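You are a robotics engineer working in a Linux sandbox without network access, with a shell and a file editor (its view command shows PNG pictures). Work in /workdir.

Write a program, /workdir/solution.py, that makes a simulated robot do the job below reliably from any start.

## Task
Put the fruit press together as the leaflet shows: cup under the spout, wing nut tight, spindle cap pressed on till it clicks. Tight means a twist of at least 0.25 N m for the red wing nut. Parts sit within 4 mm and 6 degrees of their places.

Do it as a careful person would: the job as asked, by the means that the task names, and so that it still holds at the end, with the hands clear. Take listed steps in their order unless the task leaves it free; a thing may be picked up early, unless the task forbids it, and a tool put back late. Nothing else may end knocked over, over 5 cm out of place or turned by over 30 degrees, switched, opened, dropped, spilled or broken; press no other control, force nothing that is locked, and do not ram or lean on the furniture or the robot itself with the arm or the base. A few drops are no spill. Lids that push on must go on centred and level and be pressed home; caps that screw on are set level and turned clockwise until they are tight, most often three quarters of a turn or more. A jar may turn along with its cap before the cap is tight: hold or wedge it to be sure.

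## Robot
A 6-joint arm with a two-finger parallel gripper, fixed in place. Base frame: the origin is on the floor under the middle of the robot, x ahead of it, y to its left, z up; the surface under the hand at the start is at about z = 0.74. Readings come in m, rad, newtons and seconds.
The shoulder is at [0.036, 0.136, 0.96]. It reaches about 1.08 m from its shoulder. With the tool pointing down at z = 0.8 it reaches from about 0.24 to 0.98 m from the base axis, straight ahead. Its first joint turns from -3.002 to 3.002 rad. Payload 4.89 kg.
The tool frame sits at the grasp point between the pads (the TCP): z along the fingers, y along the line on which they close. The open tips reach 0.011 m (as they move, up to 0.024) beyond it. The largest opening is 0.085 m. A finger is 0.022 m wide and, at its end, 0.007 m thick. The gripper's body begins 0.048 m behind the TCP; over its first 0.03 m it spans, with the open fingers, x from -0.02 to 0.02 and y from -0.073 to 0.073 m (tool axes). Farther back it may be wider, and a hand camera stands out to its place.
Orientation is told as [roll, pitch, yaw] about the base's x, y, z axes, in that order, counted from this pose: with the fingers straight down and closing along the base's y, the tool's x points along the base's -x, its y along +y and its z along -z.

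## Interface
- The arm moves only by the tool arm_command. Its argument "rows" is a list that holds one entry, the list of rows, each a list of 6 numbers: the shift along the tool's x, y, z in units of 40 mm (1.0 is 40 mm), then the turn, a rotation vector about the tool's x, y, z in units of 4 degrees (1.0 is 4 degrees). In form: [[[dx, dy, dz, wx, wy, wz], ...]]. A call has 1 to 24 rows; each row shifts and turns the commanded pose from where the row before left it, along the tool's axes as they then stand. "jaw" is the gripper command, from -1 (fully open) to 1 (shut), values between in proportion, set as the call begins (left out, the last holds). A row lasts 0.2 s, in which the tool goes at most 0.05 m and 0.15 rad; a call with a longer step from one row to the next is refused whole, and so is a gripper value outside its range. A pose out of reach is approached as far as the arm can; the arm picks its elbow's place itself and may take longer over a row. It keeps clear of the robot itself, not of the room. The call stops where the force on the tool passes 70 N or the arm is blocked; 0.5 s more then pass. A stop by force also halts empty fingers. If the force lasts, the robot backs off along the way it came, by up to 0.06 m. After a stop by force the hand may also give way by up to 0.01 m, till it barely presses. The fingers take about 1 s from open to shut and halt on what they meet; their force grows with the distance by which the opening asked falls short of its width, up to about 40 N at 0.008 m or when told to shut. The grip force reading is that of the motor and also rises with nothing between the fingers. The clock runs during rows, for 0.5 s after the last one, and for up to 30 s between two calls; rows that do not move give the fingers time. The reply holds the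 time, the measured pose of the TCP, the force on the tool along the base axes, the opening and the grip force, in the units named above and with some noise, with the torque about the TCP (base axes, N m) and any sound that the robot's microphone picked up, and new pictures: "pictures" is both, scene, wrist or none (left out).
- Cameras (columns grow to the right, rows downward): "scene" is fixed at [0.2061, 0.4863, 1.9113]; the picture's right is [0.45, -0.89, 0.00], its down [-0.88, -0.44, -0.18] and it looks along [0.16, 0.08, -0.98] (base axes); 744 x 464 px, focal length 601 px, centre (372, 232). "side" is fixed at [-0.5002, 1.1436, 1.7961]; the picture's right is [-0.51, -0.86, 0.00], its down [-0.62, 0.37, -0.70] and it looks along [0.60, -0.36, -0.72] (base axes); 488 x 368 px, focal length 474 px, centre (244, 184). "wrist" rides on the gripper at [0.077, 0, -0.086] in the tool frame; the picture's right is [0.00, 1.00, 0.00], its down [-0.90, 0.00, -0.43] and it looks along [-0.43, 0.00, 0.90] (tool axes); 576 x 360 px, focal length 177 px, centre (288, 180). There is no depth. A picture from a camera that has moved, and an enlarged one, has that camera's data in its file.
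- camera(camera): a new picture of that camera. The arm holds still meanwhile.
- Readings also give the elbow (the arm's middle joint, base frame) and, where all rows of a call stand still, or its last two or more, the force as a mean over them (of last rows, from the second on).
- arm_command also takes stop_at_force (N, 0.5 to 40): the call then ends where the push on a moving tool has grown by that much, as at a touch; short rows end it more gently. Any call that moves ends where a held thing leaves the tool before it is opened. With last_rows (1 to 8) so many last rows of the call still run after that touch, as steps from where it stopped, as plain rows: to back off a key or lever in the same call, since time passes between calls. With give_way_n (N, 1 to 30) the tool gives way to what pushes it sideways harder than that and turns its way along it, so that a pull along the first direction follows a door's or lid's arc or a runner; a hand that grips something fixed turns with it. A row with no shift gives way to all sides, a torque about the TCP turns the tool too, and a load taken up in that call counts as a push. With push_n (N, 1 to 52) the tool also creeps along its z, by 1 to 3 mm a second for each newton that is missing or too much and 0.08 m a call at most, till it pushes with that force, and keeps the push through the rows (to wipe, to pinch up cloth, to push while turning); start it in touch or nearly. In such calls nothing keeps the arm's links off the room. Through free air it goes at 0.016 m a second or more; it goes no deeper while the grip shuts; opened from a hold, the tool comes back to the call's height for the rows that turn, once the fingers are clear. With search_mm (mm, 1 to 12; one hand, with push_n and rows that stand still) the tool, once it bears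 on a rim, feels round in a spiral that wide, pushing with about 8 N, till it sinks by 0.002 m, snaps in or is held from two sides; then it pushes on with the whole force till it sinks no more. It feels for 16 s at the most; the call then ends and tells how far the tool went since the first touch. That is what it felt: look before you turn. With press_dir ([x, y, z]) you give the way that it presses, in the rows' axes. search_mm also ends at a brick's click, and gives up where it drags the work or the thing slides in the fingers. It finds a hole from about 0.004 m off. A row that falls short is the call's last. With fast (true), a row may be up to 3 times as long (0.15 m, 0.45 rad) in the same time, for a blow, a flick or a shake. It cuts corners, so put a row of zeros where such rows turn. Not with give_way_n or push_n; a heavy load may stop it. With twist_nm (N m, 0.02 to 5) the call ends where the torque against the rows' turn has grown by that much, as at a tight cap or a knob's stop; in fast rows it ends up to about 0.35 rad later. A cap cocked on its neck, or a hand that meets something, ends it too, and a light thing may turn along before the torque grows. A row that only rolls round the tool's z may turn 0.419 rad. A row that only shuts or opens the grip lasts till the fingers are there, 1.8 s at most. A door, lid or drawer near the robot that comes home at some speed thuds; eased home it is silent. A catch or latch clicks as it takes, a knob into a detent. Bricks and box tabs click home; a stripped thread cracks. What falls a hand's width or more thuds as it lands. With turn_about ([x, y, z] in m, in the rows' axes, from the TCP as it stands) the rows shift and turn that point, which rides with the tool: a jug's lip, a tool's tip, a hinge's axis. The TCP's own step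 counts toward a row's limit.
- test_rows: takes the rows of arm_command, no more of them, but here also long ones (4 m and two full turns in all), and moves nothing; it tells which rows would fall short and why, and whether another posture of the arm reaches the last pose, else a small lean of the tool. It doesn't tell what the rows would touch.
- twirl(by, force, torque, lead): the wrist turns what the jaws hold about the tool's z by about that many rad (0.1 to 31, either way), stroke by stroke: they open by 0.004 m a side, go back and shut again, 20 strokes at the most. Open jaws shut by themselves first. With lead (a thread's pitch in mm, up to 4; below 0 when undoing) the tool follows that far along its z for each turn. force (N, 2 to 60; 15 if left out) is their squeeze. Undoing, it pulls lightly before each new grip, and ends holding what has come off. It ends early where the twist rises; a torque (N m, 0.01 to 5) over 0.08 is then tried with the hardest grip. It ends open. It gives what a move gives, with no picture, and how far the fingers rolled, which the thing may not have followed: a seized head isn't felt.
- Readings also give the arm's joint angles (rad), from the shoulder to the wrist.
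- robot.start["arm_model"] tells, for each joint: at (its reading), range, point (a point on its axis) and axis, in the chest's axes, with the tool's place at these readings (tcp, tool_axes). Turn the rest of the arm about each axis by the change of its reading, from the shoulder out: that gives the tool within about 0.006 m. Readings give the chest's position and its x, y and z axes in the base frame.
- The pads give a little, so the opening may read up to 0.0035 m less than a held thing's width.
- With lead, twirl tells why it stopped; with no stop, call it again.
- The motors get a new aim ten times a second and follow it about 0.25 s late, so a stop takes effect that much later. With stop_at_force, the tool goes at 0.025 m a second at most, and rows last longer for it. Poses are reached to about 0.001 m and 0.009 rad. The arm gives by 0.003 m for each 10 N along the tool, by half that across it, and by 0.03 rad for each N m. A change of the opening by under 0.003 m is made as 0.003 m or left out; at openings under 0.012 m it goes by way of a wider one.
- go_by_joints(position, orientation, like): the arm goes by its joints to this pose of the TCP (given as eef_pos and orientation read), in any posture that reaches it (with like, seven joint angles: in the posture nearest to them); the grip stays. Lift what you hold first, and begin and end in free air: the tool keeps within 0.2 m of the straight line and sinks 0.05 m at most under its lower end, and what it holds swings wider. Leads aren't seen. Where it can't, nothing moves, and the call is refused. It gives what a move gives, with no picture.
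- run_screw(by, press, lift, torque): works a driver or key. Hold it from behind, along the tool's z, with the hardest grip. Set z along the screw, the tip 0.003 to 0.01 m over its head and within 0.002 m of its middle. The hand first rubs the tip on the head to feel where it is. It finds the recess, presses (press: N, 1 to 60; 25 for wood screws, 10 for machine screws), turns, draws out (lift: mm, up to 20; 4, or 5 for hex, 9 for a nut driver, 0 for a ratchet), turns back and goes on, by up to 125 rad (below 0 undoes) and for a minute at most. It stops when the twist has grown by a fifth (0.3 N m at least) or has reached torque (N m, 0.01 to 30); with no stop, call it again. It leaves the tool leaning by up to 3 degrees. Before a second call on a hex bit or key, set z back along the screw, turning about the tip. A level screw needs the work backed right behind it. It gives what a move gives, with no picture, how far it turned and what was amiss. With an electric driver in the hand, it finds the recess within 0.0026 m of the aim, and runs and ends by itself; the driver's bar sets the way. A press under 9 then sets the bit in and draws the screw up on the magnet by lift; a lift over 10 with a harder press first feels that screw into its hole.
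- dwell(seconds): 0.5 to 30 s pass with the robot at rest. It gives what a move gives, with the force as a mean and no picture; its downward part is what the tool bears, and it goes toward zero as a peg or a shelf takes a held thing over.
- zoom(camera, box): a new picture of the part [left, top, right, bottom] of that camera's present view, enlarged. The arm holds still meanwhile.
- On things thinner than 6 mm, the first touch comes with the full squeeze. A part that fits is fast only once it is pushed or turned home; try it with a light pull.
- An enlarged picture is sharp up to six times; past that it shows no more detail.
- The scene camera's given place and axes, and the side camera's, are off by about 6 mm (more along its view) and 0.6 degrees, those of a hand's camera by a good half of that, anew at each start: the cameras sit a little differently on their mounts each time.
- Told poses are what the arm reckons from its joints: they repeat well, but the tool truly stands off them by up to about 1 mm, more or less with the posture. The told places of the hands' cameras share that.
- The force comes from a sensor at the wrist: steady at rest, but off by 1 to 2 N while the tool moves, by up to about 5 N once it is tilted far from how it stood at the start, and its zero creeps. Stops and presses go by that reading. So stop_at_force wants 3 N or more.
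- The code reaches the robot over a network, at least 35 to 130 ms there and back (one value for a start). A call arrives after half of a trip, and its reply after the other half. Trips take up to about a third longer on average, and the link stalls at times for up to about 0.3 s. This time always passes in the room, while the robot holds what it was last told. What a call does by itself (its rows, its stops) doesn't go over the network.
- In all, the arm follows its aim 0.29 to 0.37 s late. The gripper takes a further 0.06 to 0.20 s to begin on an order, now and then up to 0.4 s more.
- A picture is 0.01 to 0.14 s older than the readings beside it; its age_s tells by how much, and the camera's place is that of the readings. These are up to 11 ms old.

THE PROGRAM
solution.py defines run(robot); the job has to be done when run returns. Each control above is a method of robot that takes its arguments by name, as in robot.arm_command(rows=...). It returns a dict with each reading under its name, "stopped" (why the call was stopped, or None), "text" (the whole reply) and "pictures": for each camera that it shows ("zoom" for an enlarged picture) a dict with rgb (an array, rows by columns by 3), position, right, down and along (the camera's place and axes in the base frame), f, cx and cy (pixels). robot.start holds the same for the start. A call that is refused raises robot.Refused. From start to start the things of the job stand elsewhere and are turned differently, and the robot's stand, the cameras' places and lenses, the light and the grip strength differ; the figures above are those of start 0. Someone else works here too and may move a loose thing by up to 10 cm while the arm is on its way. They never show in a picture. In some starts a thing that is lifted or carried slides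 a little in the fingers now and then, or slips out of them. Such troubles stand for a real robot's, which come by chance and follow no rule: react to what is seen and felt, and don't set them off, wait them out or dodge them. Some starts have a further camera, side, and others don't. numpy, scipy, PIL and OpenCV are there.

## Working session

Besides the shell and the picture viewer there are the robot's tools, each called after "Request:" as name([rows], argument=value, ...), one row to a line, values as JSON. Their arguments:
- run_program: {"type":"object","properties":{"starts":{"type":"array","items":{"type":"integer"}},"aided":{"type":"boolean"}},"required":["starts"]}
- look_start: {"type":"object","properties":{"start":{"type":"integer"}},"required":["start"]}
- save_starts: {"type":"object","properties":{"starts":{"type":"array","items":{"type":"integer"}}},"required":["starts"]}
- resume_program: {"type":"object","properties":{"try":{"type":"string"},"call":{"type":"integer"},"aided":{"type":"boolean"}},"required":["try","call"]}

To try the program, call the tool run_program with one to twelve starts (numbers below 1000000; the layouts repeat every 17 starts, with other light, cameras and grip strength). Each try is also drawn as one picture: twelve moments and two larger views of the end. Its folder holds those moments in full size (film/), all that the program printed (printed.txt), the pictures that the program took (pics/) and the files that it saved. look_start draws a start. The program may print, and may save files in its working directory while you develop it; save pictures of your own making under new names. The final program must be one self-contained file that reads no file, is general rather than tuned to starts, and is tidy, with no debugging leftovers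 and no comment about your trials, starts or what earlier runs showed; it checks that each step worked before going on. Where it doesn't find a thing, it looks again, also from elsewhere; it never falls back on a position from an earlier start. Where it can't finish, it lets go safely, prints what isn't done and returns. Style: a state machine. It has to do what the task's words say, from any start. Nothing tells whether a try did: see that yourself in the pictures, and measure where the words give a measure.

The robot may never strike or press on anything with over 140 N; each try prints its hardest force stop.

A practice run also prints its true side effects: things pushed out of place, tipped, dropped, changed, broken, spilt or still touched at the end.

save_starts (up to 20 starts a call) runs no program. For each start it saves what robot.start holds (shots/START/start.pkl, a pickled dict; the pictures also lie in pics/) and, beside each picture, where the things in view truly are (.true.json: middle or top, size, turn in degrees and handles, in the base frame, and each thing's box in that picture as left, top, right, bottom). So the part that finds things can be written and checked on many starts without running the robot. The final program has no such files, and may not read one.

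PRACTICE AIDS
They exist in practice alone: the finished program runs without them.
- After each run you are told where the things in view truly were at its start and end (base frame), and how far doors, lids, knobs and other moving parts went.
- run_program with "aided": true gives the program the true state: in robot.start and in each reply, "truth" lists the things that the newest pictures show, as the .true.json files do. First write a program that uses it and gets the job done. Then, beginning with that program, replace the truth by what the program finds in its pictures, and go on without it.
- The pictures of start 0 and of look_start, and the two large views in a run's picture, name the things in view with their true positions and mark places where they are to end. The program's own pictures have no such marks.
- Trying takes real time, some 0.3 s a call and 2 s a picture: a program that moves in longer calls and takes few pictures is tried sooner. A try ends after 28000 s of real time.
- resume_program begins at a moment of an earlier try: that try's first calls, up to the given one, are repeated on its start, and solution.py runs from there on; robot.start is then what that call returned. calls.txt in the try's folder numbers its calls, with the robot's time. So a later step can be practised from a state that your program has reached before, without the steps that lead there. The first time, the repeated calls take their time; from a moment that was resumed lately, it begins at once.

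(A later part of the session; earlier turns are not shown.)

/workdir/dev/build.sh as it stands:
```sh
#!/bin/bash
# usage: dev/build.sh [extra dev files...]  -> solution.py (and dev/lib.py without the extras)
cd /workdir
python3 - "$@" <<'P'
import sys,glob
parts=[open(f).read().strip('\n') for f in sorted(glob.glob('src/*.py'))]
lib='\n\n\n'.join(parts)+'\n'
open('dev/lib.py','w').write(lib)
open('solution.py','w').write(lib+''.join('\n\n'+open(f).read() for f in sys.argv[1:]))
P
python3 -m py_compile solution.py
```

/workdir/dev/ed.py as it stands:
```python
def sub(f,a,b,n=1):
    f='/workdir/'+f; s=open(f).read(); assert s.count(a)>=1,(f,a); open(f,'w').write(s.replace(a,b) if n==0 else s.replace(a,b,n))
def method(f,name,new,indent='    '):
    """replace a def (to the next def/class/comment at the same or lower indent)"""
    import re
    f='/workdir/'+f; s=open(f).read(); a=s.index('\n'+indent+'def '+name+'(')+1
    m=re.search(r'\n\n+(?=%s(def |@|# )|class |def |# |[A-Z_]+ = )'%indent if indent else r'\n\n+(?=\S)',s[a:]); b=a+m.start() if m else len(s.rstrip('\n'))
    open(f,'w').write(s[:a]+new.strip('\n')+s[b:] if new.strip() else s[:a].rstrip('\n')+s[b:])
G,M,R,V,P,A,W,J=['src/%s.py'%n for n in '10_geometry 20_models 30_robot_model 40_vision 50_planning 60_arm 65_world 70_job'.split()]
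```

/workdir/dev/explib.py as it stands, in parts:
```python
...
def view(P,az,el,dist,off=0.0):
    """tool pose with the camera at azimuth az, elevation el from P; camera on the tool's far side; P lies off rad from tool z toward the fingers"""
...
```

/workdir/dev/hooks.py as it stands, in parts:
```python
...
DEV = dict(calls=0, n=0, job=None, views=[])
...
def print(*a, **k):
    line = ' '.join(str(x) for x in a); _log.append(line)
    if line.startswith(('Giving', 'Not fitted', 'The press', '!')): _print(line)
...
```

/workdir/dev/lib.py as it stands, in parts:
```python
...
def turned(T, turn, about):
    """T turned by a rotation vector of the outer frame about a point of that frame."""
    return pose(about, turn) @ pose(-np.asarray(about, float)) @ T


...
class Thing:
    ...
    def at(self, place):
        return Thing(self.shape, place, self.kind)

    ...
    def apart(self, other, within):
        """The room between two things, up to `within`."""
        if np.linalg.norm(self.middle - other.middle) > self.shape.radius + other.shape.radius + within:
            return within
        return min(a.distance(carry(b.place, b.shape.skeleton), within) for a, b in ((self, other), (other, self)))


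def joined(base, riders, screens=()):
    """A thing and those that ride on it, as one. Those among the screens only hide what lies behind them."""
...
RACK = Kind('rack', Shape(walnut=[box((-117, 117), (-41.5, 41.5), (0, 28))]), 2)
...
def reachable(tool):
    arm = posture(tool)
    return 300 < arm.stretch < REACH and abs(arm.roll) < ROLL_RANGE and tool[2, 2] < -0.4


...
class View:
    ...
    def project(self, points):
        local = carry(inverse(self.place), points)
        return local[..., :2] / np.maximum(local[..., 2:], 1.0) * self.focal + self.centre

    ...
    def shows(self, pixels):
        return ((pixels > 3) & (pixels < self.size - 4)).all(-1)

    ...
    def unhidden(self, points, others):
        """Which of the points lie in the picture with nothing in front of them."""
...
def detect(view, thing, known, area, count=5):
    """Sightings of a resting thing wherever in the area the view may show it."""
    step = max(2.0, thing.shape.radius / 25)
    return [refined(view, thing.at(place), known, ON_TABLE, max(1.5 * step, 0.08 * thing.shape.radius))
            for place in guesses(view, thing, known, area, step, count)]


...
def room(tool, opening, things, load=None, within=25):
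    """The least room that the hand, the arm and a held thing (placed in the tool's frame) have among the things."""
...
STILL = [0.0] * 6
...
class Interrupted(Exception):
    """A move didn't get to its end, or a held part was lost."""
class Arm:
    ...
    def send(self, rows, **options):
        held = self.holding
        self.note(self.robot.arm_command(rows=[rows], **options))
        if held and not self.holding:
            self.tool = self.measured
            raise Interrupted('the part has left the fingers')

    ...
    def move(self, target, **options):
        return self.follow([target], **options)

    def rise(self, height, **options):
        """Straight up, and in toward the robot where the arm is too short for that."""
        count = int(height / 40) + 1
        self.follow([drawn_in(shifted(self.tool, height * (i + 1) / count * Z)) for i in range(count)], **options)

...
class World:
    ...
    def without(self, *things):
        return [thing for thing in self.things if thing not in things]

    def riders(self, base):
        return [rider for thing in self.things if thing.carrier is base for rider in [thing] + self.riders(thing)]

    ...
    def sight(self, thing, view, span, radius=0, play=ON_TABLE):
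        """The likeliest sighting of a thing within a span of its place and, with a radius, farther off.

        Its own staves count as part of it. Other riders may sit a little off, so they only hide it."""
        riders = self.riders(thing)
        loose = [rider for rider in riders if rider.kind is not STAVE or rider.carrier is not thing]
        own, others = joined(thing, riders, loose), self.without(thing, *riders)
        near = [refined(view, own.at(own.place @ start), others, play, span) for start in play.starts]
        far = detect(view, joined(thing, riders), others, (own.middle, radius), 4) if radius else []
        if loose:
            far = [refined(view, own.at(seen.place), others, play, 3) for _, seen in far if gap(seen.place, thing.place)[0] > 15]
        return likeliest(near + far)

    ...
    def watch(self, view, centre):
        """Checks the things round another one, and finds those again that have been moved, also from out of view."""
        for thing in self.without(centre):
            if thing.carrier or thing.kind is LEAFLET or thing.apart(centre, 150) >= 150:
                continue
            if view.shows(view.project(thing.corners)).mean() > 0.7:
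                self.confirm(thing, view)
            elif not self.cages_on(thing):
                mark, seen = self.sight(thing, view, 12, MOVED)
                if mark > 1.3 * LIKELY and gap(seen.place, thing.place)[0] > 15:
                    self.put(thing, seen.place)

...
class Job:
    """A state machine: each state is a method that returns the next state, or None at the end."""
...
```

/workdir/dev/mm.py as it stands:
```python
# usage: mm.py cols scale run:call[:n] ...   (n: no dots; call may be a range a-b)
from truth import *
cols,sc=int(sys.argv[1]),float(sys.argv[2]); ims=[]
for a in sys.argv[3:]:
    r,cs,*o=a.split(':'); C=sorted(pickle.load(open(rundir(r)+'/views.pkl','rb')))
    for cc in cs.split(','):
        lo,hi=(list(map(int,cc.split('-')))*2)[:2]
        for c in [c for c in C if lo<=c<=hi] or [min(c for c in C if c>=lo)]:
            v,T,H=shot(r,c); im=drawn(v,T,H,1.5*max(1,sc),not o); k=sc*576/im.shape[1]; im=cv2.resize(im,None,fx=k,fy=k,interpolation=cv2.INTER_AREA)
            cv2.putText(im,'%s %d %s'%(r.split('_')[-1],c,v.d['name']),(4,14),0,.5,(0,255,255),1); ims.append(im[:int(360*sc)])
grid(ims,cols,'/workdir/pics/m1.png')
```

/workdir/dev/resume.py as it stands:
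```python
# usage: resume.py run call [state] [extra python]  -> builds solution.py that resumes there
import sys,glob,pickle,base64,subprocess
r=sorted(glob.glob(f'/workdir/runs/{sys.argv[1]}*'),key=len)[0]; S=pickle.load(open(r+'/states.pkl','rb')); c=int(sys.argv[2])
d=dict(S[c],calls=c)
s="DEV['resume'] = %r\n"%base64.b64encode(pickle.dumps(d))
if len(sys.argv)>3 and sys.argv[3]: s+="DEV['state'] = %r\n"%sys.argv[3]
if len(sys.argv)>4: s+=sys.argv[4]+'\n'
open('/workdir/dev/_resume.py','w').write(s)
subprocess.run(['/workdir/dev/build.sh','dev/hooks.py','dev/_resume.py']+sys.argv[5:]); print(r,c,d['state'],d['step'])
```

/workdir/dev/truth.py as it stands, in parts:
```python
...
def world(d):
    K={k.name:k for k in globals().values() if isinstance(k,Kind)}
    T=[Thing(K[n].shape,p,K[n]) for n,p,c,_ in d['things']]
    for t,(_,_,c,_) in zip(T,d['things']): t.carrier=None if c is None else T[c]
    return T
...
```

```bash
cd /workdir && cut -c1-200 runs/031_start138/log.txt | grep -v "^   #.*stop_at_force=5.00.*N $" | head -70
```

```text
^board RECOVER #294-295 cpu0.0
^board RECOVER #295-295 cpu0.0
   centre 0.75 [-0.1 -0.1 0.0 | 0.0 -0.0 0.0]
^board CARRY #295-298 cpu0.5 cage:0.48 dstand[-0.1 -0.1 0.0 | 0.0 -0.0 0.0] dcage[-1.4 -0.3 0.0 | -0.2 0.4 -0.4] Tstand(-0.6 -0.3 -0.2 -0 t0) Tcage(-1.0 -0.0 -0.2 0 t0) Tpan(-1.0 0.8 -0.2 -1 t0) Tboar
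^board ALIGN #298-300 cpu0.8 slide[0.2 0.2 -0.1 | -0.1 -0.0 0.0] Tstand(-0.6 -0.3 -0.2 -0 t0) Tcage(-1.0 -0.0 -0.2 0 t0) Tpan(-1.0 0.8 -0.2 -1 t0) Tboard(-1.1 -0.1 0.9 0 t0)
   #301 t595.2 stop_at_force=5.00 z214.1 F [0.2, -0.3, 0.8] M [0.1, 0.01, 0.02] w20.0/35N stopped in row 14: touch STOP
   short 0.8 [0.0 0.0 0.0 | 0.0 0.0 0.0]
^board INSERT #300-301 cpu0.0
   #302 t596.7 jaw=0.02 z214.1 F [0.0, 0.0, 0.5] M [0.0, 0.01, 0.01] w42.1/0N 
^board RELEASE #301-303 cpu0.0
^board CHECK #303-304 cpu1.1 board:0.71,0.70,0.15,0.11 dboard[-0.4 0.7 0.0 | -0.0 0.0 -0.4] Tstand(-0.6 -0.3 -0.2 -0 t0) Tcage(-1.0 -0.0 -0.2 0 t0) Tpan(-1.0 0.8 -0.2 -1 t0) Tboard(-0.9 0.7 -0.1 -0 t0
board 1 CHOOSE #304-304 cpu0.1 pitch -0 tip [20.5  0.  34.3] roll -1.5/0.1
   #305 t601.2 jaw=0.27 z262.9 F [0.0, 0.1, -0.2] M [-0.01, 0.0, -0.01] w31.3/0N 
board 1 APPROACH #304-306 cpu0.1
board 1 AIM #306-307 cpu0.2 board:0.76 dboard[-0.1 -0.6 0.1 | -0.0 0.1 -0.0] Tstand(-0.6 -0.3 -0.2 -0 t0) Tcage(-1.0 -0.0 -0.2 0 t0) Tpan(-1.0 0.8 -0.2 -1 t0) Tboard(-1.4 0.3 -0.1 -0 t0)
   #309 t608.4 stop_at_force=4.00 z232.1 F [-0.2, -1.4, 3.2] M [0.04, 0.0, -0.01] w31.3/0N 
   #310 t609.9 jaw=0.72 z232.7 F [-0.4, -0.6, 4.6] M [-0.01, 0.01, -0.02] w18.9/34N 
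board 1 GRASP #307-311 cpu0.0
board 1 ALIGN #311-315 cpu4.2 slide[0.9 0.2 1.4 | -0.1 -0.2 -0.1] Tstand(-0.6 -0.3 -0.2 -0 t0) Tcage(-2.0 -0.0 -0.2 0 t0) Tpan(-1.0 0.8 -0.2 -1 t0) Tboard(-0.4 -0.4 -0.2 0 t1)
   short 51.6 [0.0 0.0 0.0 | 0.0 0.0 0.0]
board 1 SHOVE #315-322 cpu0.1 Tstand(-0.6 -0.3 -0.2 -0 t0) Tcage(-1.0 2.0 -0.2 0 t0) Tpan(-1.0 0.8 -0.2 -1 t0) Tboard(-0.3 0.5 1.8 0 t1)
   #325 t638.7 stop_at_force=5.00 z144.8 F [-0.1, -0.3, 1.2] M [0.02, -0.01, 0.01] w18.9/34N stopped in row 12: touch STOP
   short -3.1 [0.0 0.0 0.0 | 0.0 0.0 0.0]
board 1 INSERT #322-325 cpu0.1 Tstand(-0.6 -0.3 -0.2 -0 t0) Tcage(-1.0 2.0 -0.2 0 t0) Tpan(-1.0 0.8 -0.2 -1 t0) Tboard(0.3 -0.5 0.7 0 t0)
   #326 t639.9 jaw=0.46 z144.7 F [-0.1, -0.1, 1.0] M [0.01, -0.01, 0.02] w22.8/0N 
board 1 RELEASE #325-327 cpu0.1
   check 0.44 [0.5 -0.8 0.0 | 0.1 0.1 -0.2]
board 1 CHECK #327-328 cpu1.0 board:0.46,0.46,0.44,0.42 dboard[0.5 -0.8 0.0 | 0.1 0.1 -0.2] Tstand(-0.6 -0.3 -0.2 -0 t0) Tcage(-1.0 2.0 -0.2 0 t0) Tpan(-1.0 0.8 -0.2 -1 t0) Tboard(-0.9 -0.1 -0.2 0 t0)
^board CHOOSE #328-328 cpu0.1 pitch -0 tip [28  0 17] roll 1.0/-1.5
   #329 t643.9 jaw=0.02 z175.4 F [-0.1, -0.1, 0.1] M [0.01, -0.01, -0.01] w42.1/0N 
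^board APPROACH #328-332 cpu1.0 board:0.68 rack:0.85,0.85,0.43,0.18 plate:0.09,0.00 block:0.67,0.61 dboard[0.9 -0.0 0.0 | -0.0 -0.0 0.2] dblock[-2.0 -3.7 -0.0 | -0.0 -0.0 0.3] dblock[-0.1 1.0 -0.0 | 0
   #334 t655.4 stop_at_force=6.00 z90.6 F [0.5, -0.6, 1.0] M [0.09, 0.07, 0.01] w42.1/0N 
^board AIM #332-335 cpu0.2 board:0.71 dboard[0.1 -0.0 0.0 | -0.0 -0.0 -0.2] Tstand(-0.6 -0.3 -0.2 -0 t0) Tcage(-1.0 2.0 -0.2 0 t0) Tpan(-1.0 0.8 -0.2 -1 t0)
   #337 t659.1 stop_at_force=4.00 z41.3 F [0.0, -0.4, 0.8] M [0.05, 0.0, 0.02] w42.1/0N 
   #338 t661.2 jaw=0.70 z41.3 F [0.0, -0.4, 0.7] M [0.06, 0.0, 0.01] w20.0/35N 
^board GRASP #335-339 cpu0.0
   centre 0.82 [-0.0 -0.1 0.0 | 0.0 -0.0 0.0]
^board CARRY #339-342 cpu0.4 cage:0.41 dstand[-0.0 -0.1 0.0 | 0.0 -0.0 0.0] dcage[0.1 -0.9 0.0 | -0.1 0.1 0.0] Tstand(-0.7 -0.4 -0.2 -0 t0) Tcage(-1.1 1.0 -0.2 0 t0) Tpan(-1.1 0.8 -0.2 -1 t0)
^board ALIGN #342-344 cpu0.7 slide[0.2 0.1 -1.1 | -0.1 -0.1 0.1] Tstand(-0.7 -0.4 -0.2 -0 t0) Tcage(-1.1 1.0 -0.2 0 t0) Tpan(-1.1 0.8 -0.2 -1 t0)
   #345 t674.9 stop_at_force=5.00 z213.2 F [0.0, -0.1, 0.7] M [0.05, -0.04, 0.01] w20.0/35N stopped in row 14: touch STOP
   short 1.4 [0.0 0.0 0.0 | 0.0 0.0 0.0]
^board INSERT #344-345 cpu0.0
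   #346 t676.2 jaw=0.02 z213.2 F [-0.1, -0.3, 0.4] M [0.05, -0.01, 0.02] w42.1/0N 
^board RELEASE #345-347 cpu0.0
^board CHECK #347-348 cpu1.0 board:0.71,0.71,0.18,0.16 dboard[-0.3 -0.6 -0.0 | -0.0 -0.0 0.1] Tstand(-0.7 -0.4 -0.2 -0 t0) Tcage(-1.1 1.0 -0.2 0 t0) Tpan(-1.1 0.8 -0.2 -1 t0)
board 2 CHOOSE #348-348 cpu0.1 pitch -0 tip [20.5  0.  34.3] roll -1.4/0.2
   #349 t680.9 jaw=0.27 z263.0 F [0.2, -0.3, 0.6] M [0.04, 0.02, -0.01] w31.3/0N 
board 2 APPROACH #348-350 cpu0.1
board 2 AIM #350-351 cpu0.2 board:0.81 dboard[0.1 0.7 -0.1 | -0.1 -0.2 -0.0] Tstand(-0.7 -0.4 -0.2 -0 t0) Tcage(-1.1 1.0 -0.2 0 t0) Tpan(-1.1 0.8 -0.2 -1 t0)
   #353 t688.0 stop_at_force=4.00 z231.8 F [0.2, -0.3, 2.7] M [0.07, 0.07, 0.01] w31.3/0N 
   #354 t690.1 jaw=0.72 z232.7 F [0.3, 1.4, 4.9] M [0.02, 0.07, -0.02] w18.9/35N 
board 2 GRASP #351-355 cpu0.0
board 2 ALIGN #355-359 cpu2.8 slide[-0.3 0.2 1.7 | -0.1 0.1 0.2] Tstand(-0.7 -0.4 -0.2 -0 t0) Tcage(-1.1 0.0 -0.2 0 t0) Tpan(-1.1 0.8 -0.2 -1 t0)
   short 50.8 [0.0 0.0 0.0 | 0.0 0.0 0.0]
board 2 SHOVE #359-366 cpu0.1 Tstand(-0.7 -0.4 -0.2 -0 t0) Tcage(-1.1 0.0 -0.2 0 t0) Tpan(-1.1 0.8 -0.2 -1 t0)
   #369 t717.5 stop_at_force=5.00 z144.7 F [0.5, -0.6, 0.9] M [0.07, 0.07, 0.02] w18.9/35N stopped in row 13: touch STOP
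   short -3.4 [0.0 0.0 0.0 | 0.0 0.0 0.0]
board 2 INSERT #366-369 cpu0.0 Tstand(-0.7 -0.4 -0.2 -0 t0) Tcage(-1.1 0.0 -0.2 0 t0) Tpan(-1.1 0.8 -0.2 -1 t0) Tboard(-0.9 2.3 0.3 -180 t0)
   #370 t718.6 jaw=0.46 z144.7 F [0.1, -0.6, 0.5] M [0.09, 0.02, 0.01] w22.8/0N 
board 2 RELEASE #369-371 cpu0.1
   check 0.64 [2.2 -0.7 -0.1 | -0.2 -0.1 -0.4]
board 2 CHECK #371-372 cpu1.9 board:0.67,0.67,0.67,0.67 dboard[2.2 -0.7 -0.1 | -0.2 -0.1 -0.4] Tstand(-0.7 -0.4 -0.2 -0 t0) Tcage(-1.1 0.0 -0.2 0 t0) Tpan(-1.1 0.8 -0.2 -1 t0) Tboard(-1.8 2.8 -0.3 180
```

```bash
cd /workdir && cat > dev/drop.py <<'E'
# DEV['drops'] = [(kind name, rise, turn in the part's frame)]: lets the part fall on the way
_carry = Job.carry
def _dropping(self):
    D = DEV.get('drops')
    if D and D[0][0] == self.part.kind.name and self.step.base and self.step.base is not RACK:
        _, up, turn = D.pop(0); arm = self.arm
        arm.rise(up); P = arm.tool @ self.load.place
        for s in (1, -1):
            T = turned(arm.tool, P[:3, :3] @ (s * np.array(turn, float)), self.load.at(P).middle)
            if reachable(T) and room(T, 85, self.world.things, self.load) > 5: break
        else: T = arm.tool
        arm.move(T); arm.pinched_to = None; arm.send([STILL] * 4, jaw=-1.0); print('!dropped', self.part.kind.name, s)
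        raise Interrupted('drop')
    return _carry(self)
Job.carry = _dropping
E
python3 dev/resume.py 028_start142 339 "" "DEV['stop']=lambda j,n: n=='tick_off' and sum(k.startswith('board') for k in j.fitted)==2"
```

```text
/workdir/runs/028_start142 339 recover 
```

Request:
resume_program(try="028_start142", call=339, aided=true)

```text
start 142: the program ran to its end; ended at 893 s after 93 calls; force stops 0; side effects: none; picture: runs/032_start142/film.png
truly, at the start (base frame, m): press stand middle [0.476, 0.637, 0.845], turned 37.0 degrees; blue juice cup middle [0.396, 0.392, 0.766], turned -179.0 degrees; white juice pan middle [0.149, 0.958, 0.751], turned -165.0 degrees; hoop cage middle [0.053, 0.753, 0.773], turned -138.0 degrees; stave middle [0.561, 0.465, 0.792], turned -41.0 degrees; stave middle [0.595, 0.436, 0.792], turned -41.0 degrees; stave middle [0.629, 0.406, 0.792], turned -41.0 degrees; stave middle [0.662, 0.376, 0.792], turned -41.0 degrees; stave middle [0.696, 0.347, 0.792], turned -41.0 degrees; stave middle [0.593, 0.501, 0.792], turned -41.0 degrees; stave middle [0.626, 0.472, 0.792], turned -41.0 degrees; stave middle [0.66, 0.442, 0.792], turned -41.0 degrees; stave middle [0.694, 0.412, 0.792], turned -41.0 degrees; stave middle [0.728, 0.383, 0.792], turned -41.0 degrees; half-round pressing board middle [0.72, 0.487, 0.761], turned 128.0 degrees; pressing block middle [0.808, 0.34, 0.759], turned -56.0 degrees
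truly, at the end (base frame, m): press stand middle [0.476, 0.637, 0.845], turned 37.0 degrees; blue juice cup middle [0.526, 0.571, 0.782], turned -82.0 degrees; white juice pan middle [0.462, 0.655, 0.831], turned 38.0 degrees; hoop cage middle [0.45, 0.669, 0.857], turned -142.0 degrees; stave middle [0.484, 0.72, 0.868], turned -34.0 degrees; stave middle [0.447, 0.731, 0.868], turned 2.0 degrees; stave middle [0.508, 0.69, 0.868], turned 110.0 degrees; stave middle [0.411, 0.718, 0.868], turned 38.0 degrees; stave middle [0.51, 0.652, 0.868], turned 74.0 degrees; stave middle [0.39, 0.686, 0.868], turned 74.0 degrees; stave middle [0.488, 0.62, 0.868], turned 38.0 degrees; stave middle [0.392, 0.647, 0.868], turned 110.0 degrees; stave middle [0.452, 0.607, 0.868], turned 2.0 degrees; stave middle [0.416, 0.617, 0.868], turned -34.0 degrees; half-round pressing board middle [0.432, 0.691, 0.845], turned 38.0 degrees; pressing block middle [0.808, 0.34, 0.759], turned -56.0 degrees
fitted 15 rss 160
```

```bash
cd /workdir && cut -c1-200 runs/032_start142/log.txt | grep -v "^   #.*stop_at_force=5.00.*N $" | head -50
```

```text
^board RECOVER #339-340 cpu0.0
^board RETRIEVE #340-340 cpu0.0
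^board INSPECT #340-344 cpu11.6 board:0.77,0.77,0.77,0.66 rack:0.85,0.75,0.75,0.42 block:0.69,0.21,0.20,0.15 drack[-0.4 -0.5 0.0 | -0.0 -0.0 -0.3] dblock[0.0 0.2 -0.0 | -0.0 -0.0 -0.2] dboard[2.8 -0.2
~board CHOOSE #344-344 cpu4.6 pitch -0 tip [20.3  0.  38.9] roll 0.6/2.2
   #345 t701.7 jaw=-0.99 z229.2 F [0.4, -0.3, -0.2] M [0.03, 0.04, 0.01] w84.4/0N 
~board APPROACH #344-347 cpu0.6 board:0.74 rack:0.89,0.89,0.49,0.15 block:0.73 dblock[-0.1 -0.4 -0.0 | -0.0 -0.0 0.3] dboard[-0.1 0.5 -0.1 | -0.0 0.0 0.0] Tstand(-0.3 -1.9 -0.0 0 t0) Tcage(-0.7 -0.5 0
   #349 t709.7 stop_at_force=6.00 z92.6 F [0.2, -0.2, 0.0] M [0.02, 0.0, 0.05] w84.4/0N 
~board AIM #347-350 cpu0.2 board:0.82 dboard[0.0 -0.2 0.1 | 0.1 0.0 -0.1] Tstand(-0.3 -1.9 -0.0 0 t0) Tcage(-0.7 -0.5 0.0 0 t0) Tpan(-0.0 -1.0 0.0 -1 t0)
   #352 t714.1 stop_at_force=4.00 z20.1 F [0.8, -0.3, 0.7] M [0.04, 0.1, 0.03] w84.4/0N 
   #353 t716.1 jaw=-0.45 z20.0 F [0.3, 0.2, 0.4] M [0.0, 0.06, -0.01] w70.1/34N 
~board GRASP #350-354 cpu0.0
~board CARRY #354-357 cpu1.5 rack:0.87,0.87,0.64,0.14 plate:0.77,0.76,0.20,0.15 block:0.30,0.29,0.26,0.14 Tstand(-0.3 -1.9 -0.0 0 t0) Tcage(-0.7 -0.5 0.0 0 t0) Tpan(-0.0 -1.0 0.0 -1 t0)
~board ALIGN #357-359 cpu1.2 slide[1.7 -0.2 0.1 | -0.1 -7.0 -0.2] Tstand(-0.3 -1.9 -0.0 0 t0) Tcage(-0.7 -0.5 0.0 0 t0) Tpan(-0.0 -1.0 0.0 -1 t0)
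   #360 t731.5 stop_at_force=5.00 z20.3 F [1.4, 0.0, 0.4] M [-0.05, 0.14, 0.02] w70.1/34N stopped in row 14: touch STOP
   short 0.5 [0.0 0.0 0.0 | 0.0 0.0 0.0]
~board INSERT #359-360 cpu0.0
   #361 t732.8 jaw=-0.99 z20.3 F [1.0, 0.0, 0.3] M [-0.02, 0.13, 0.01] w85.2/0N 
~board RELEASE #360-362 cpu0.0
~board CHECK #362-362 cpu0.0
~board RETRIEVE #362-362 cpu0.0
~board INSPECT #362-366 cpu10.9 board:0.76,0.76,0.76,0.73 rack:0.89,0.89,0.83,0.83 plate:0.76,0.67 block:0.88,0.78,0.71,0.67 dplate[-0.0 -0.5 -0.0 | 0.0 -0.0 0.0] dblock[-0.1 1.5 0.0 | 0.0 -0.0 0.0] d
~board CHOOSE #366-366 cpu0.2 pitch -45 tip [20.3  0.  38.9] roll 0.1/2.2
   #367 t754.4 jaw=-0.99 z229.2 F [0.8, -0.3, 0.2] M [0.04, 0.1, 0.03] w85.2/0N 
~board APPROACH #366-369 cpu1.3 board:0.62 rack:0.89,0.88,0.59,0.49 plate:0.60,0.60,0.14,0.13 block:0.50,0.25,0.25,0.24 dblock[-45.1 96.8 0.0 | -0.0 0.0 -75.6] dboard[0.1 -0.2 0.2 | -0.1 -0.0 0.0] Tst
   #371 t764.7 stop_at_force=6.00 z93.6 F [1.3, -0.7, 0.7] M [-0.03, 0.09, -0.08] w85.2/0N 
~board AIM #369-372 cpu0.1 board:0.82 dboard[0.3 0.1 0.5 | 0.0 0.0 -0.0] Tstand(-0.3 -1.9 -0.0 0 t0) Tcage(-0.7 -0.5 0.0 0 t0) Tpan(-0.0 -1.0 0.0 -1 t0)
   #374 t769.0 stop_at_force=4.00 z21.0 F [1.2, -0.6, 0.1] M [-0.02, 0.14, -0.06] w85.2/0N 
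   #375 t771.3 jaw=-0.45 z21.2 F [1.5, -0.5, 0.4] M [-0.05, 0.13, -0.05] w70.1/35N 
~board GRASP #372-376 cpu0.0
~board CARRY #376-379 cpu1.0 rack:0.11,0.10,0.08,0.06 plate:0.00 block:0.66,0.54,0.38,0.33 dblock[104.1 17.7 -0.0 | 0.0 -0.0 75.2] Tstand(-0.3 -1.9 -0.0 0 t0) Tcage(-0.7 -0.5 0.0 0 t0) Tpan(-0.0 -1.0 
~board ALIGN #379-381 cpu1.6 slide[1.0 -0.1 -0.2 | 0.0 0.0 -0.0] Tstand(-0.3 -1.9 -0.0 0 t0) Tcage(-0.7 -0.5 0.0 0 t0) Tpan(-0.0 -1.0 0.0 -1 t0) Tboard(-14.6 -0.2 -1.2 -0 t29)
   #382 t787.2 stop_at_force=5.00 z48.5 F [-1.1, -0.1, 1.7] M [-0.12, -0.13, 0.11] w70.1/34N stopped in row 14: touch STOP
   short 0.7 [0.0 0.0 0.0 | 0.0 0.0 0.0]
~board INSERT #381-382 cpu0.0
   #383 t788.6 jaw=-0.99 z48.5 F [-1.3, 0.0, 0.8] M [-0.01, -0.09, 0.12] w85.2/0N 
~board RELEASE #382-384 cpu0.0
~board CHECK #384-384 cpu0.0
~board RETRIEVE #384-384 cpu0.0
~board INSPECT #384-388 cpu12.8 board:0.66,0.66,0.66,0.66 rack:0.90,0.90,0.82,0.82 plate:0.79,0.65 block:0.84,0.77,0.63,0.37 dplate[0.0 -0.1 -0.0 | 0.0 -0.0 0.0] dblock[1.1 -0.4 -0.0 | -0.0 -0.0 0.4] 
^board CHOOSE #388-388 cpu0.1 pitch -0 tip [28  0 17] roll -1.3/2.2
   #389 t813.0 jaw=0.02 z229.2 F [0.4, -0.3, 0.5] M [0.0, 0.02, 0.01] w42.4/0N 
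^board APPROACH #388-392 cpu0.7 board:0.71 rack:0.59,0.59,0.54,0.11 plate:0.60 block:0.75 dplate[0.3 -0.1 -0.0 | -0.0 -0.0 -0.0] dblock[0.2 -0.0 -0.0 | 0.0 -0.0 0.3] dboard[-0.1 0.2 -0.0 | 0.0 -0.0 -0
   #394 t825.1 stop_at_force=6.00 z91.7 F [0.7, -0.3, 0.3] M [0.03, 0.07, 0.04] w42.4/0N 
^board AIM #392-395 cpu0.2 board:0.78 dboard[-0.1 -0.6 0.0 | 0.0 -0.0 0.1] Tstand(-0.3 -1.9 -0.0 0 t0) Tcage(-0.7 -0.5 0.0 0 t0) Tpan(-0.0 -1.0 0.0 -1 t0) Tboard(-0.1 -0.8 0.0 -0 t0)
   #397 t829.3 stop_at_force=4.00 z41.6 F [0.6, -0.2, 0.4] M [0.0, 0.07, 0.03] w42.4/0N 
   #398 t831.5 jaw=0.70 z41.6 F [0.6, -0.3, 0.2] M [0.0, 0.11, 0.02] w19.9/34N 
^board GRASP #395-399 cpu0.0
   centre 0.90 [0.1 0.0 0.0 | 0.0 0.0 0.0]
^board CARRY #399-402 cpu0.4 cage:0.47 dstand[0.1 0.0 0.0 | 0.0 0.0 0.0] dcage[1.3 -0.5 0.0 | 0.0 -0.1 0.1] Tstand(-0.2 -2.0 -0.0 0 t0) Tcage(0.4 -1.3 0.0 0 t0) Tpan(0.1 -1.0 0.0 -1 t0) Tboard(0.6 -1.
^board ALIGN #402-404 cpu0.7 slide[0.1 -0.1 -0.4 | 0.1 -0.1 0.2] Tstand(-0.2 -2.0 -0.0 0 t0) Tcage(0.4 -1.3 0.0 0 t0) Tpan(0.1 -1.0 0.0 -1 t0) Tboard(0.2 -1.3 1.1 -1 t0)
```

```bash
cd /workdir/dev && python3 mm.py 2 1.3 032_start142:364,366,369,379
```

```text
(no output)
```

View /workdir/pics/m1.png

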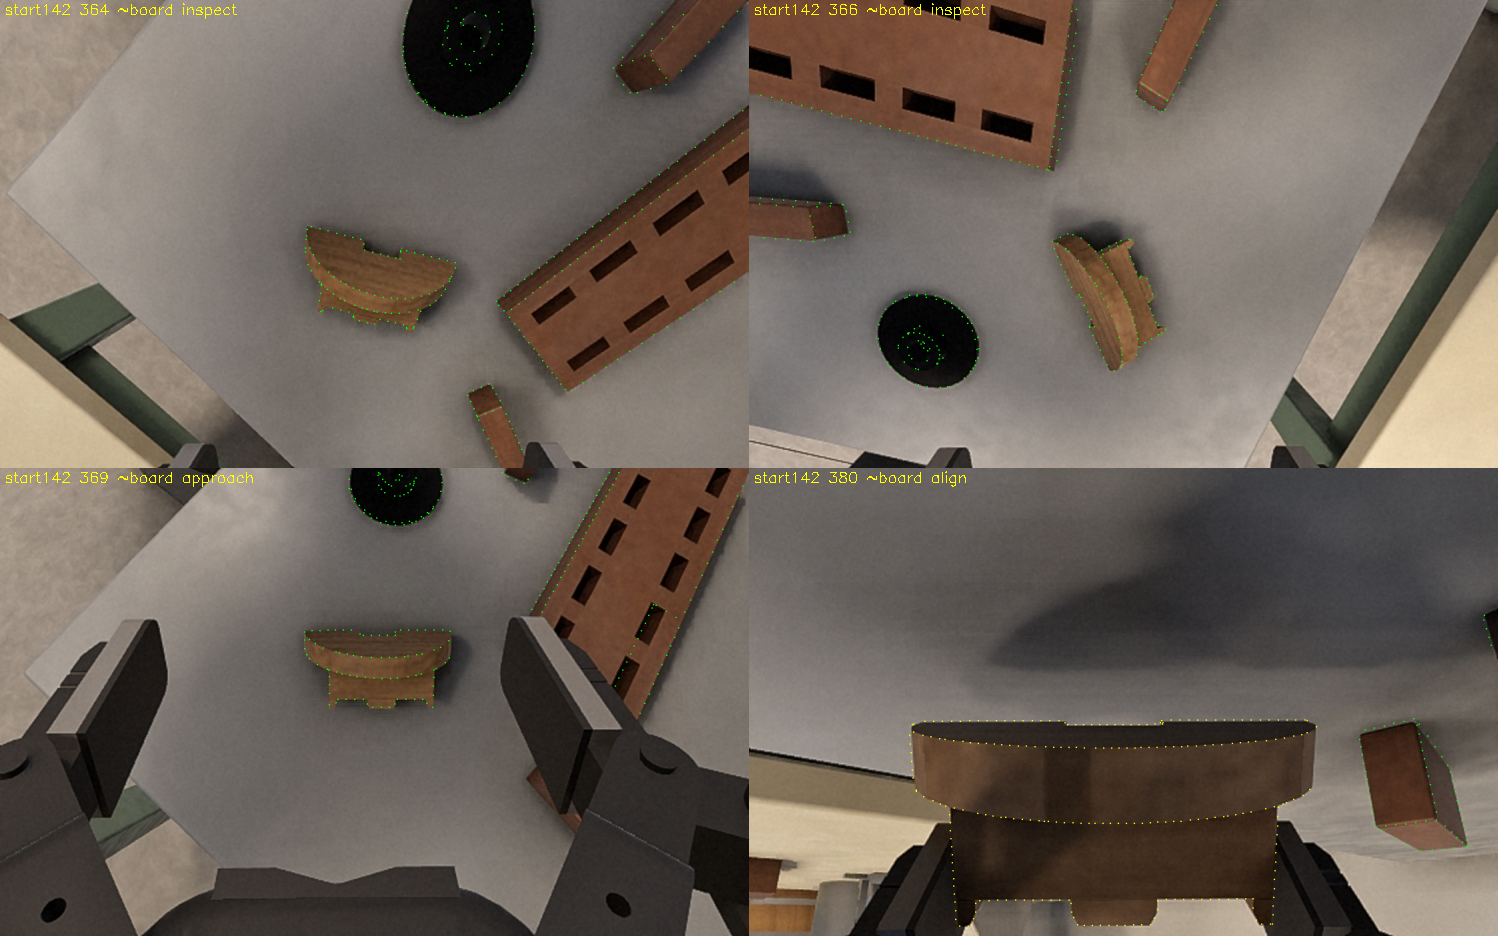

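```bash
cd /workdir/dev && cat > _e.py <<'E'
from ed import *
sub(W,'''        far = detect(view, joined(thing, riders), others, (own.middle, radius), 4) if radius else []
''','''        far = detect(view, joined(thing, riders), others, (own.middle, radius), 4) if radius else []
        far = [seen for seen in far if all(thing.at(seen.thing.place).apart(other, 1) > -3 for other in others)]
''')
sub(W,"            if view.shows(view.project(thing.corners)).mean() > 0.7:","            if view.unhidden(thing.corners, self.without(thing, *self.riders(thing))).mean() > 0.6:")
E
python3 _e.py; cd ..; python3 dev/resume.py 028_start141 265 "" "DEV['stop']=lambda j,n: n=='tick_off' and sum(k.startswith('stave') for k in j.fitted)==10"; grep -n "#26[0-9]-\|#27[0-9]-\|#28[0-9]-" runs/028_start141/log.txt | cut -c1-150
```

```text
/workdir/runs/028_start141 265 tick_off stave 10
213:stave 10 RELEASE #262-264 cpu0.0
215:stave 10 CHECK #264-265 cpu0.2 stave:0.59,0.58 dstave[-1.9 0.3 -0.0 | -0.1 -0.1 -0.7] Tstand(0.1 1.8 -0.2 -0 t0) Tcage(-0.2 1.6 -0.2 0 t0) Tstave(
216:~stave CHOOSE #265-265 cpu0.2 pitch 15 tip [ 0.  0. 66.] roll -0.2/0.9
218:~stave APPROACH #265-268 cpu0.8 rack:0.76 plate:0.47,0.46,0.46,0.16 board:0.66,0.65 block:0.51 drack[-0.3 -3.4 0.0 | -0.0 -0.0 0.2] dplate[-0.9 -0
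219:~stave AIM #268-270 cpu0.1 stave:0.89 dstave[-0.1 -0.2 0.0 | -0.4 0.1 -0.4] Tstand(0.1 1.8 -0.2 -0 t0) Tcage(-0.2 1.6 -0.2 0 t0) Tstave(-0.1 1.2 0
222:~stave GRASP #270-274 cpu0.0
223:~stave CARRY #274-277 cpu0.3 rack:0.88 board:0.63 block:0.75 drack[0.8 2.0 0.0 | 0.0 0.0 0.1] dboard[-1.2 1.3 0.0 | -0.0 0.0 0.0] dblock[0.6 -3.3 
224:~stave ALIGN #277-279 cpu0.4 slide[-0.6 0.0 -0.0 | 0.1 0.1 -0.2] Tstand(0.1 1.8 -0.2 -0 t0) Tcage(-0.2 1.6 -0.2 0 t0) Tstave(0.5 1.3 -0.0 -1 t0)
227:~stave INSERT #279-280 cpu0.0
229:~stave RELEASE #280-282 cpu0.0
230:~stave CHECK #282-283 cpu0.4 stave:0.30,0.26,0.23,0.19 dstave[-2.6 10.5 0.0 | -0.0 0.0 -5.5] Tstand(0.1 1.8 -0.2 -0 t0) Tcage(-0.2 1.6 -0.2 0 t0) 
231:stave 9 CHOOSE #283-283 cpu0.1 pitch -0 tip [ 0.  0. 70.] roll 1.4/-0.3
233:stave 9 APPROACH #283-293 cpu2.2 stave:0.28,0.27,0.26,0.25 Tstand(0.1 1.8 -0.2 -0 t0) Tcage(-0.2 1.6 -0.2 0 t0) Tstave(-2.8 -1.5 2.0 -5 t69)
```

Request:
resume_program(try="028_start141", call=265, aided=true)

```text
start 141: the program ran to its end; ended at 605 s after 38 calls; force stops 0; side effects: none; picture: runs/033_start141/film.png
truly, at the start (base frame, m): press stand middle [0.44, 0.716, 0.845], turned 146.0 degrees; blue juice cup middle [0.623, 0.341, 0.766], turned -85.0 degrees; white juice pan middle [0.34, 0.971, 0.751], turned -126.0 degrees; hoop cage middle [0.17, 0.84, 0.773], turned 74.0 degrees; stave middle [0.679, 0.595, 0.792], turned -45.0 degrees; stave middle [0.711, 0.563, 0.792], turned -45.0 degrees; stave middle [0.743, 0.531, 0.792], turned -45.0 degrees; stave middle [0.775, 0.5, 0.792], turned -45.0 degrees; stave middle [0.807, 0.468, 0.792], turned -45.0 degrees; stave middle [0.713, 0.629, 0.792], turned -45.0 degrees; stave middle [0.745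, 0.597, 0.792], turned -45.0 degrees; stave middle [0.777, 0.565, 0.792], turned -45.0 degrees; stave middle [0.809, 0.533, 0.792], turned -45.0 degrees; stave middle [0.841, 0.502, 0.792], turned -45.0 degrees; half-round pressing board middle [0.858, 0.356, 0.761], turned 27.0 degrees; pressing block middle [0.877, 0.607, 0.759], turned -121.0 degrees
truly, at the end (base frame, m): press stand middle [0.44, 0.716, 0.845], turned 146.0 degrees; blue juice cup middle [0.487, 0.785, 0.782], turned -60.0 degrees; white juice pan middle [0.427, 0.697, 0.831], turned 146.0 degrees; hoop cage middle [0.416, 0.682, 0.857], turned 36.0 degrees; stave middle [0.452, 0.732, 0.868], turned -36.0 degrees; stave middle [0.416, 0.744, 0.868], turned 0.0 degrees; stave middle [0.475, 0.701, 0.868], turned 108.0 degrees; stave middle [0.379, 0.732, 0.868], turned 37.0 degrees; stave middle [0.475, 0.662, 0.868], turned 72.0 degrees; stave middle [0.379, 0.632, 0.868], turned -36.0 degrees; stave middle [0.452, 0.631, 0.868], turned 36.0 degrees; stave middle [0.357, 0.701, 0.868], turned 73.0 degrees; stave middle [0.357, 0.662, 0.868], turned 108.0 degrees; stave middle [0.415, 0.62, 0.868], turned 0.0 degrees; half-round pressing board middle [0.858, 0.356, 0.761], turned 27.0 degrees; pressing block middle [0.877, 0.607, 0.759], turned -121.0 degrees
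fitted 13 rss 133
```

```bash
cd /workdir && cut -c1-200 runs/033_start141/log.txt | grep -v "^   #.*stop_at_force=5.00.*N $" | head -50
```

```text
^stave CHOOSE #265-265 cpu0.4 pitch 15 tip [ 0.  0. 66.] roll -0.2/0.9
   #266 t538.3 jaw=-0.03 z222.7 F [0.5, -1.2, -1.2] M [0.15, -0.02, 0.08] w44.1/0N 
^stave APPROACH #265-268 cpu1.4 rack:0.76 plate:0.52,0.48,0.48,0.13 board:0.67,0.63 block:0.49,0.46,0.46,0.39 drack[-0.2 -3.3 0.0 | 0.0 0.0 0.1] dplate[-1.3 -0.3 -0.0 | -0.0 0.0 -0.0] dboard[-1.3 3.0 
^stave AIM #268-270 cpu0.1 stave:0.89 dstave[-0.4 -0.3 0.0 | -0.4 0.1 -0.2] Tstand(0.1 1.8 -0.2 -0 t0) Tcage(-0.2 1.6 -0.2 0 t0) Tstave(-0.2 1.3 0.0 -1 t0)
   #272 t547.9 stop_at_force=4.00 z99.1 F [0.1, 0.7, 0.2] M [-0.12, 0.02, 0.0] w44.1/0N 
   #273 t550.0 jaw=0.52 z99.1 F [0.4, 0.9, 0.0] M [-0.13, 0.04, 0.01] w27.9/26N 
^stave GRASP #270-274 cpu0.0
^stave CARRY #274-277 cpu0.2 rack:0.78 drack[-0.3 0.0 0.0 | 0.0 -0.0 0.1] Tstand(0.1 1.8 -0.2 -0 t0) Tcage(-0.2 1.6 -0.2 0 t0) Tstave(-0.4 0.9 0.0 -2 t1)
^stave ALIGN #277-279 cpu0.4 rack:0.89 drack[0.5 0.3 0.0 | 0.4 0.1 0.1] slide[-0.8 0.0 -0.2 | 0.0 -0.2 -0.1] Tstand(0.1 1.8 -0.2 -0 t0) Tcage(-0.2 1.6 -0.2 0 t0) Tstave(0.0 2.6 0.0 -2 t0)
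   #280 t562.9 stop_at_force=5.00 z99.1 F [0.0, 0.2, 0.8] M [-0.03, -0.04, 0.02] w27.9/26N stopped in row 21: touch STOP
   short 0.2 [0.0 0.0 0.0 | 0.0 0.0 0.0]
^stave INSERT #279-280 cpu0.0
   #281 t564.2 jaw=-0.03 z99.1 F [-0.2, -0.2, 0.1] M [0.01, -0.01, 0.03] w44.1/0N 
^stave RELEASE #280-282 cpu0.0
^stave CHECK #282-283 cpu0.7 stave:0.67,0.64,0.03,0.00 dstave[-0.8 0.2 -0.0 | 0.0 -0.0 -0.3] Tstand(0.1 1.8 -0.2 -0 t0) Tcage(-0.2 1.6 -0.2 0 t0) Tstave(0.6 2.3 0.0 -1 t0)
stave 9 CHOOSE #283-283 cpu0.1 pitch -0 tip [ 0.  0. 70.] roll 1.4/-0.2
   #284 t568.5 jaw=0.43 z146.3 F [0.0, 0.5, -0.5] M [-0.06, -0.01, 0.01] w23.9/0N 
stave 9 APPROACH #283-286 cpu2.1 rack:0.82 plate:0.68 board:0.38,0.38,0.38,0.38 block:0.66,0.59 drack[0.6 0.2 0.0 | -0.0 0.0 0.1] dplate[1.1 -0.1 -0.0 | 0.0 0.0 -0.0] dboard[0.4 0.8 -0.0 | 0.0 -0.0 -0
stave 9 AIM #286-288 cpu0.1 stave:0.84 dstave[-0.2 -1.0 0.0 | -0.3 0.2 0.4] Tstand(0.1 1.8 -0.2 -0 t0) Tcage(-0.2 1.6 -0.2 0 t0) Tstave(0.2 1.4 0.0 -1 t0)
   #290 t580.3 stop_at_force=4.00 z102.4 F [0.1, 0.3, 0.7] M [-0.05, 0.01, 0.04] w23.9/0N 
   #291 t581.7 jaw=0.97 z102.4 F [0.6, 0.2, 0.6] M [-0.03, 0.07, 0.02] w9.1/26N 
stave 9 GRASP #288-292 cpu0.0
stave 9 CARRY #292-295 cpu0.3 cage:0.43 Tstand(0.1 1.8 -0.2 -0 t0) Tcage(-0.2 1.6 -0.2 0 t0) Tstave(-1.2 0.2 0.4 0 t1)
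stave 9 ALIGN #295-297 cpu0.4 cage:0.34 dcage[0.7 0.8 0.0 | 0.7 -0.4 -0.6] slide[-0.6 -0.0 -0.3 | -0.0 -0.6 0.0] Tstand(0.1 1.8 -0.2 -0 t0) Tcage(0.9 1.6 -0.2 -0 t0) Tstave(1.4 1.5 0.7 -0 t0)
   #300 t601.1 stop_at_force=5.00 z178.4 F [0.2, 0.3, 0.8] M [-0.01, 0.0, 0.03] w8.7/25N stopped in row 24: touch STOP
   short 0.5 [0.0 0.0 0.0 | 0.0 0.0 0.0]
stave 9 INSERT #297-300 cpu0.0 Tstand(0.1 1.8 -0.2 -0 t0) Tcage(0.9 0.6 -0.2 -0 t0) Tstave(0.5 -0.3 0.2 0 t0)
   #301 t602.5 jaw=0.43 z178.4 F [-0.2, 0.5, 0.3] M [-0.06, -0.03, 0.03] w23.9/0N 
stave 9 RELEASE #300-302 cpu0.0
   check 0.77 [-0.3 -0.5 0.0 | -0.1 -0.4 -0.5]
stave 9 CHECK #302-303 cpu0.2 stave:0.77,0.76 dstave[-0.3 -0.5 0.0 | -0.1 -0.4 -0.5] Tstand(0.1 1.8 -0.2 -0 t0) Tcage(0.9 0.6 -0.2 -0 t0) Tstave(0.8 0.3 -0.3 -1 t0)
```

```bash
cd /workdir/dev && (timeout 550 python3 sim.py '[7]' '[1]' > /tmp/s7.txt; STAND=1 timeout 500 python3 sim.py 'range(0,8)' '[1,2]' > /tmp/sA.txt) & cd /workdir/dev; STAND=1 timeout 560 python3 sim.py 'range(8,17)' '[1,2]' > /tmp/sB.txt; wait; cat /tmp/s7.txt /tmp/sA.txt /tmp/sB.txt | cut -c1-220
```

```text
7 701 *stand@785* NOPLAN pan cpu5
0 1 *stand@722* pan L45(2/11) ok cpu1
0 2 *stand@775* pan L30(2/11) ok cpu0
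1 101 *stand@726* cap L-15(4/2) ok cpu2
1 102 *stand@812* ok cpu2
2 201 *stand@698* ~wing (6/4) ok cpu1
2 202 *stand@713* ~wing  L-15(2/4) ok cpu1
3 301 *stand@803* ~stand(25/25) stave L-15(25/4) cap L-15(4/2) ok cpu0
3 302 *stand@848* ~stand(25/25) stave L-15(25/4) cap L-15(4/2) ok cpu0
4 401 *stand@515* ok cpu1
4 402 *stand@522* ok cpu1
5 501 *stand@899* ~stand(25/25) cup L15(25/1) pan L15(2/13) stave L-15(20/4) stave L-15(20/4) stave L-15(20/4) stave L-30(25/4) ~block L30(11/9) cap L30(4/2) ok cpu0
5 502 *stand@766* stave L-15(20/4) stave L-15(20/4) stave L-15(20/4) stave L-30(25/4) ~block L30(11/9) cap L30(4/2) ok cpu0
6 601 *stand@670* wing  L-15(7/8) ok cpu0
6 602 *stand@689* ok cpu0
7 701 *stand@785* NOPLAN pan cpu3
7 702 *stand@749* ^board L15(22/18 w70) ok cpu0
8 801 *stand@857* ~wing (7/4) ~stand L-15(25/25) ok cpu0
8 802 *stand@867* ~stand L-15(25/25) ok cpu0
9 901 *stand@779* ok cpu1
9 902 *stand@760* ok cpu1
10 1001 *stand@830* ~stand(25/25) ~cap L-45(3/2) ok cpu2
10 1002 *stand@830* ~stand(25/25) ~cap L-45(3/2) ok cpu2
11 1101 *stand@630* cap L15(4/2) ok cpu1
11 1102 *stand@655* cap L15(4/2) ok cpu1
12 1201 *stand@680* ^board L15(22/18 w70) cap L15(4/2) ok cpu1
12 1202 *stand@659* ^board L15(22/18 w70) cap L15(4/2) ok cpu1
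13 1301 *stand@782* ^board L-30(22/17 w70) ok cpu0
13 1302 *stand@718* ^board L-30(22/17 w70) ok cpu0
14 1401 *stand@861* ~wing (7/4) ~stand L15(25/25) ^board L-45(15/17) ok cpu1
14 1402 *stand@842* ~wing (7/4) ~stand(25/25) ~board L-45(15/17) ok cpu1
15 1501 *stand@800* ~stand(25/25) ~wing  L-15(7/4) ok cpu0
15 1502 *stand@755* ~wing  L-30(6/4) ok cpu1
16 1601 *stand@816* stave L-15(25/4) ok cpu0
16 1602 *stand@801* stave L-15(25/4) ok cpu0
```

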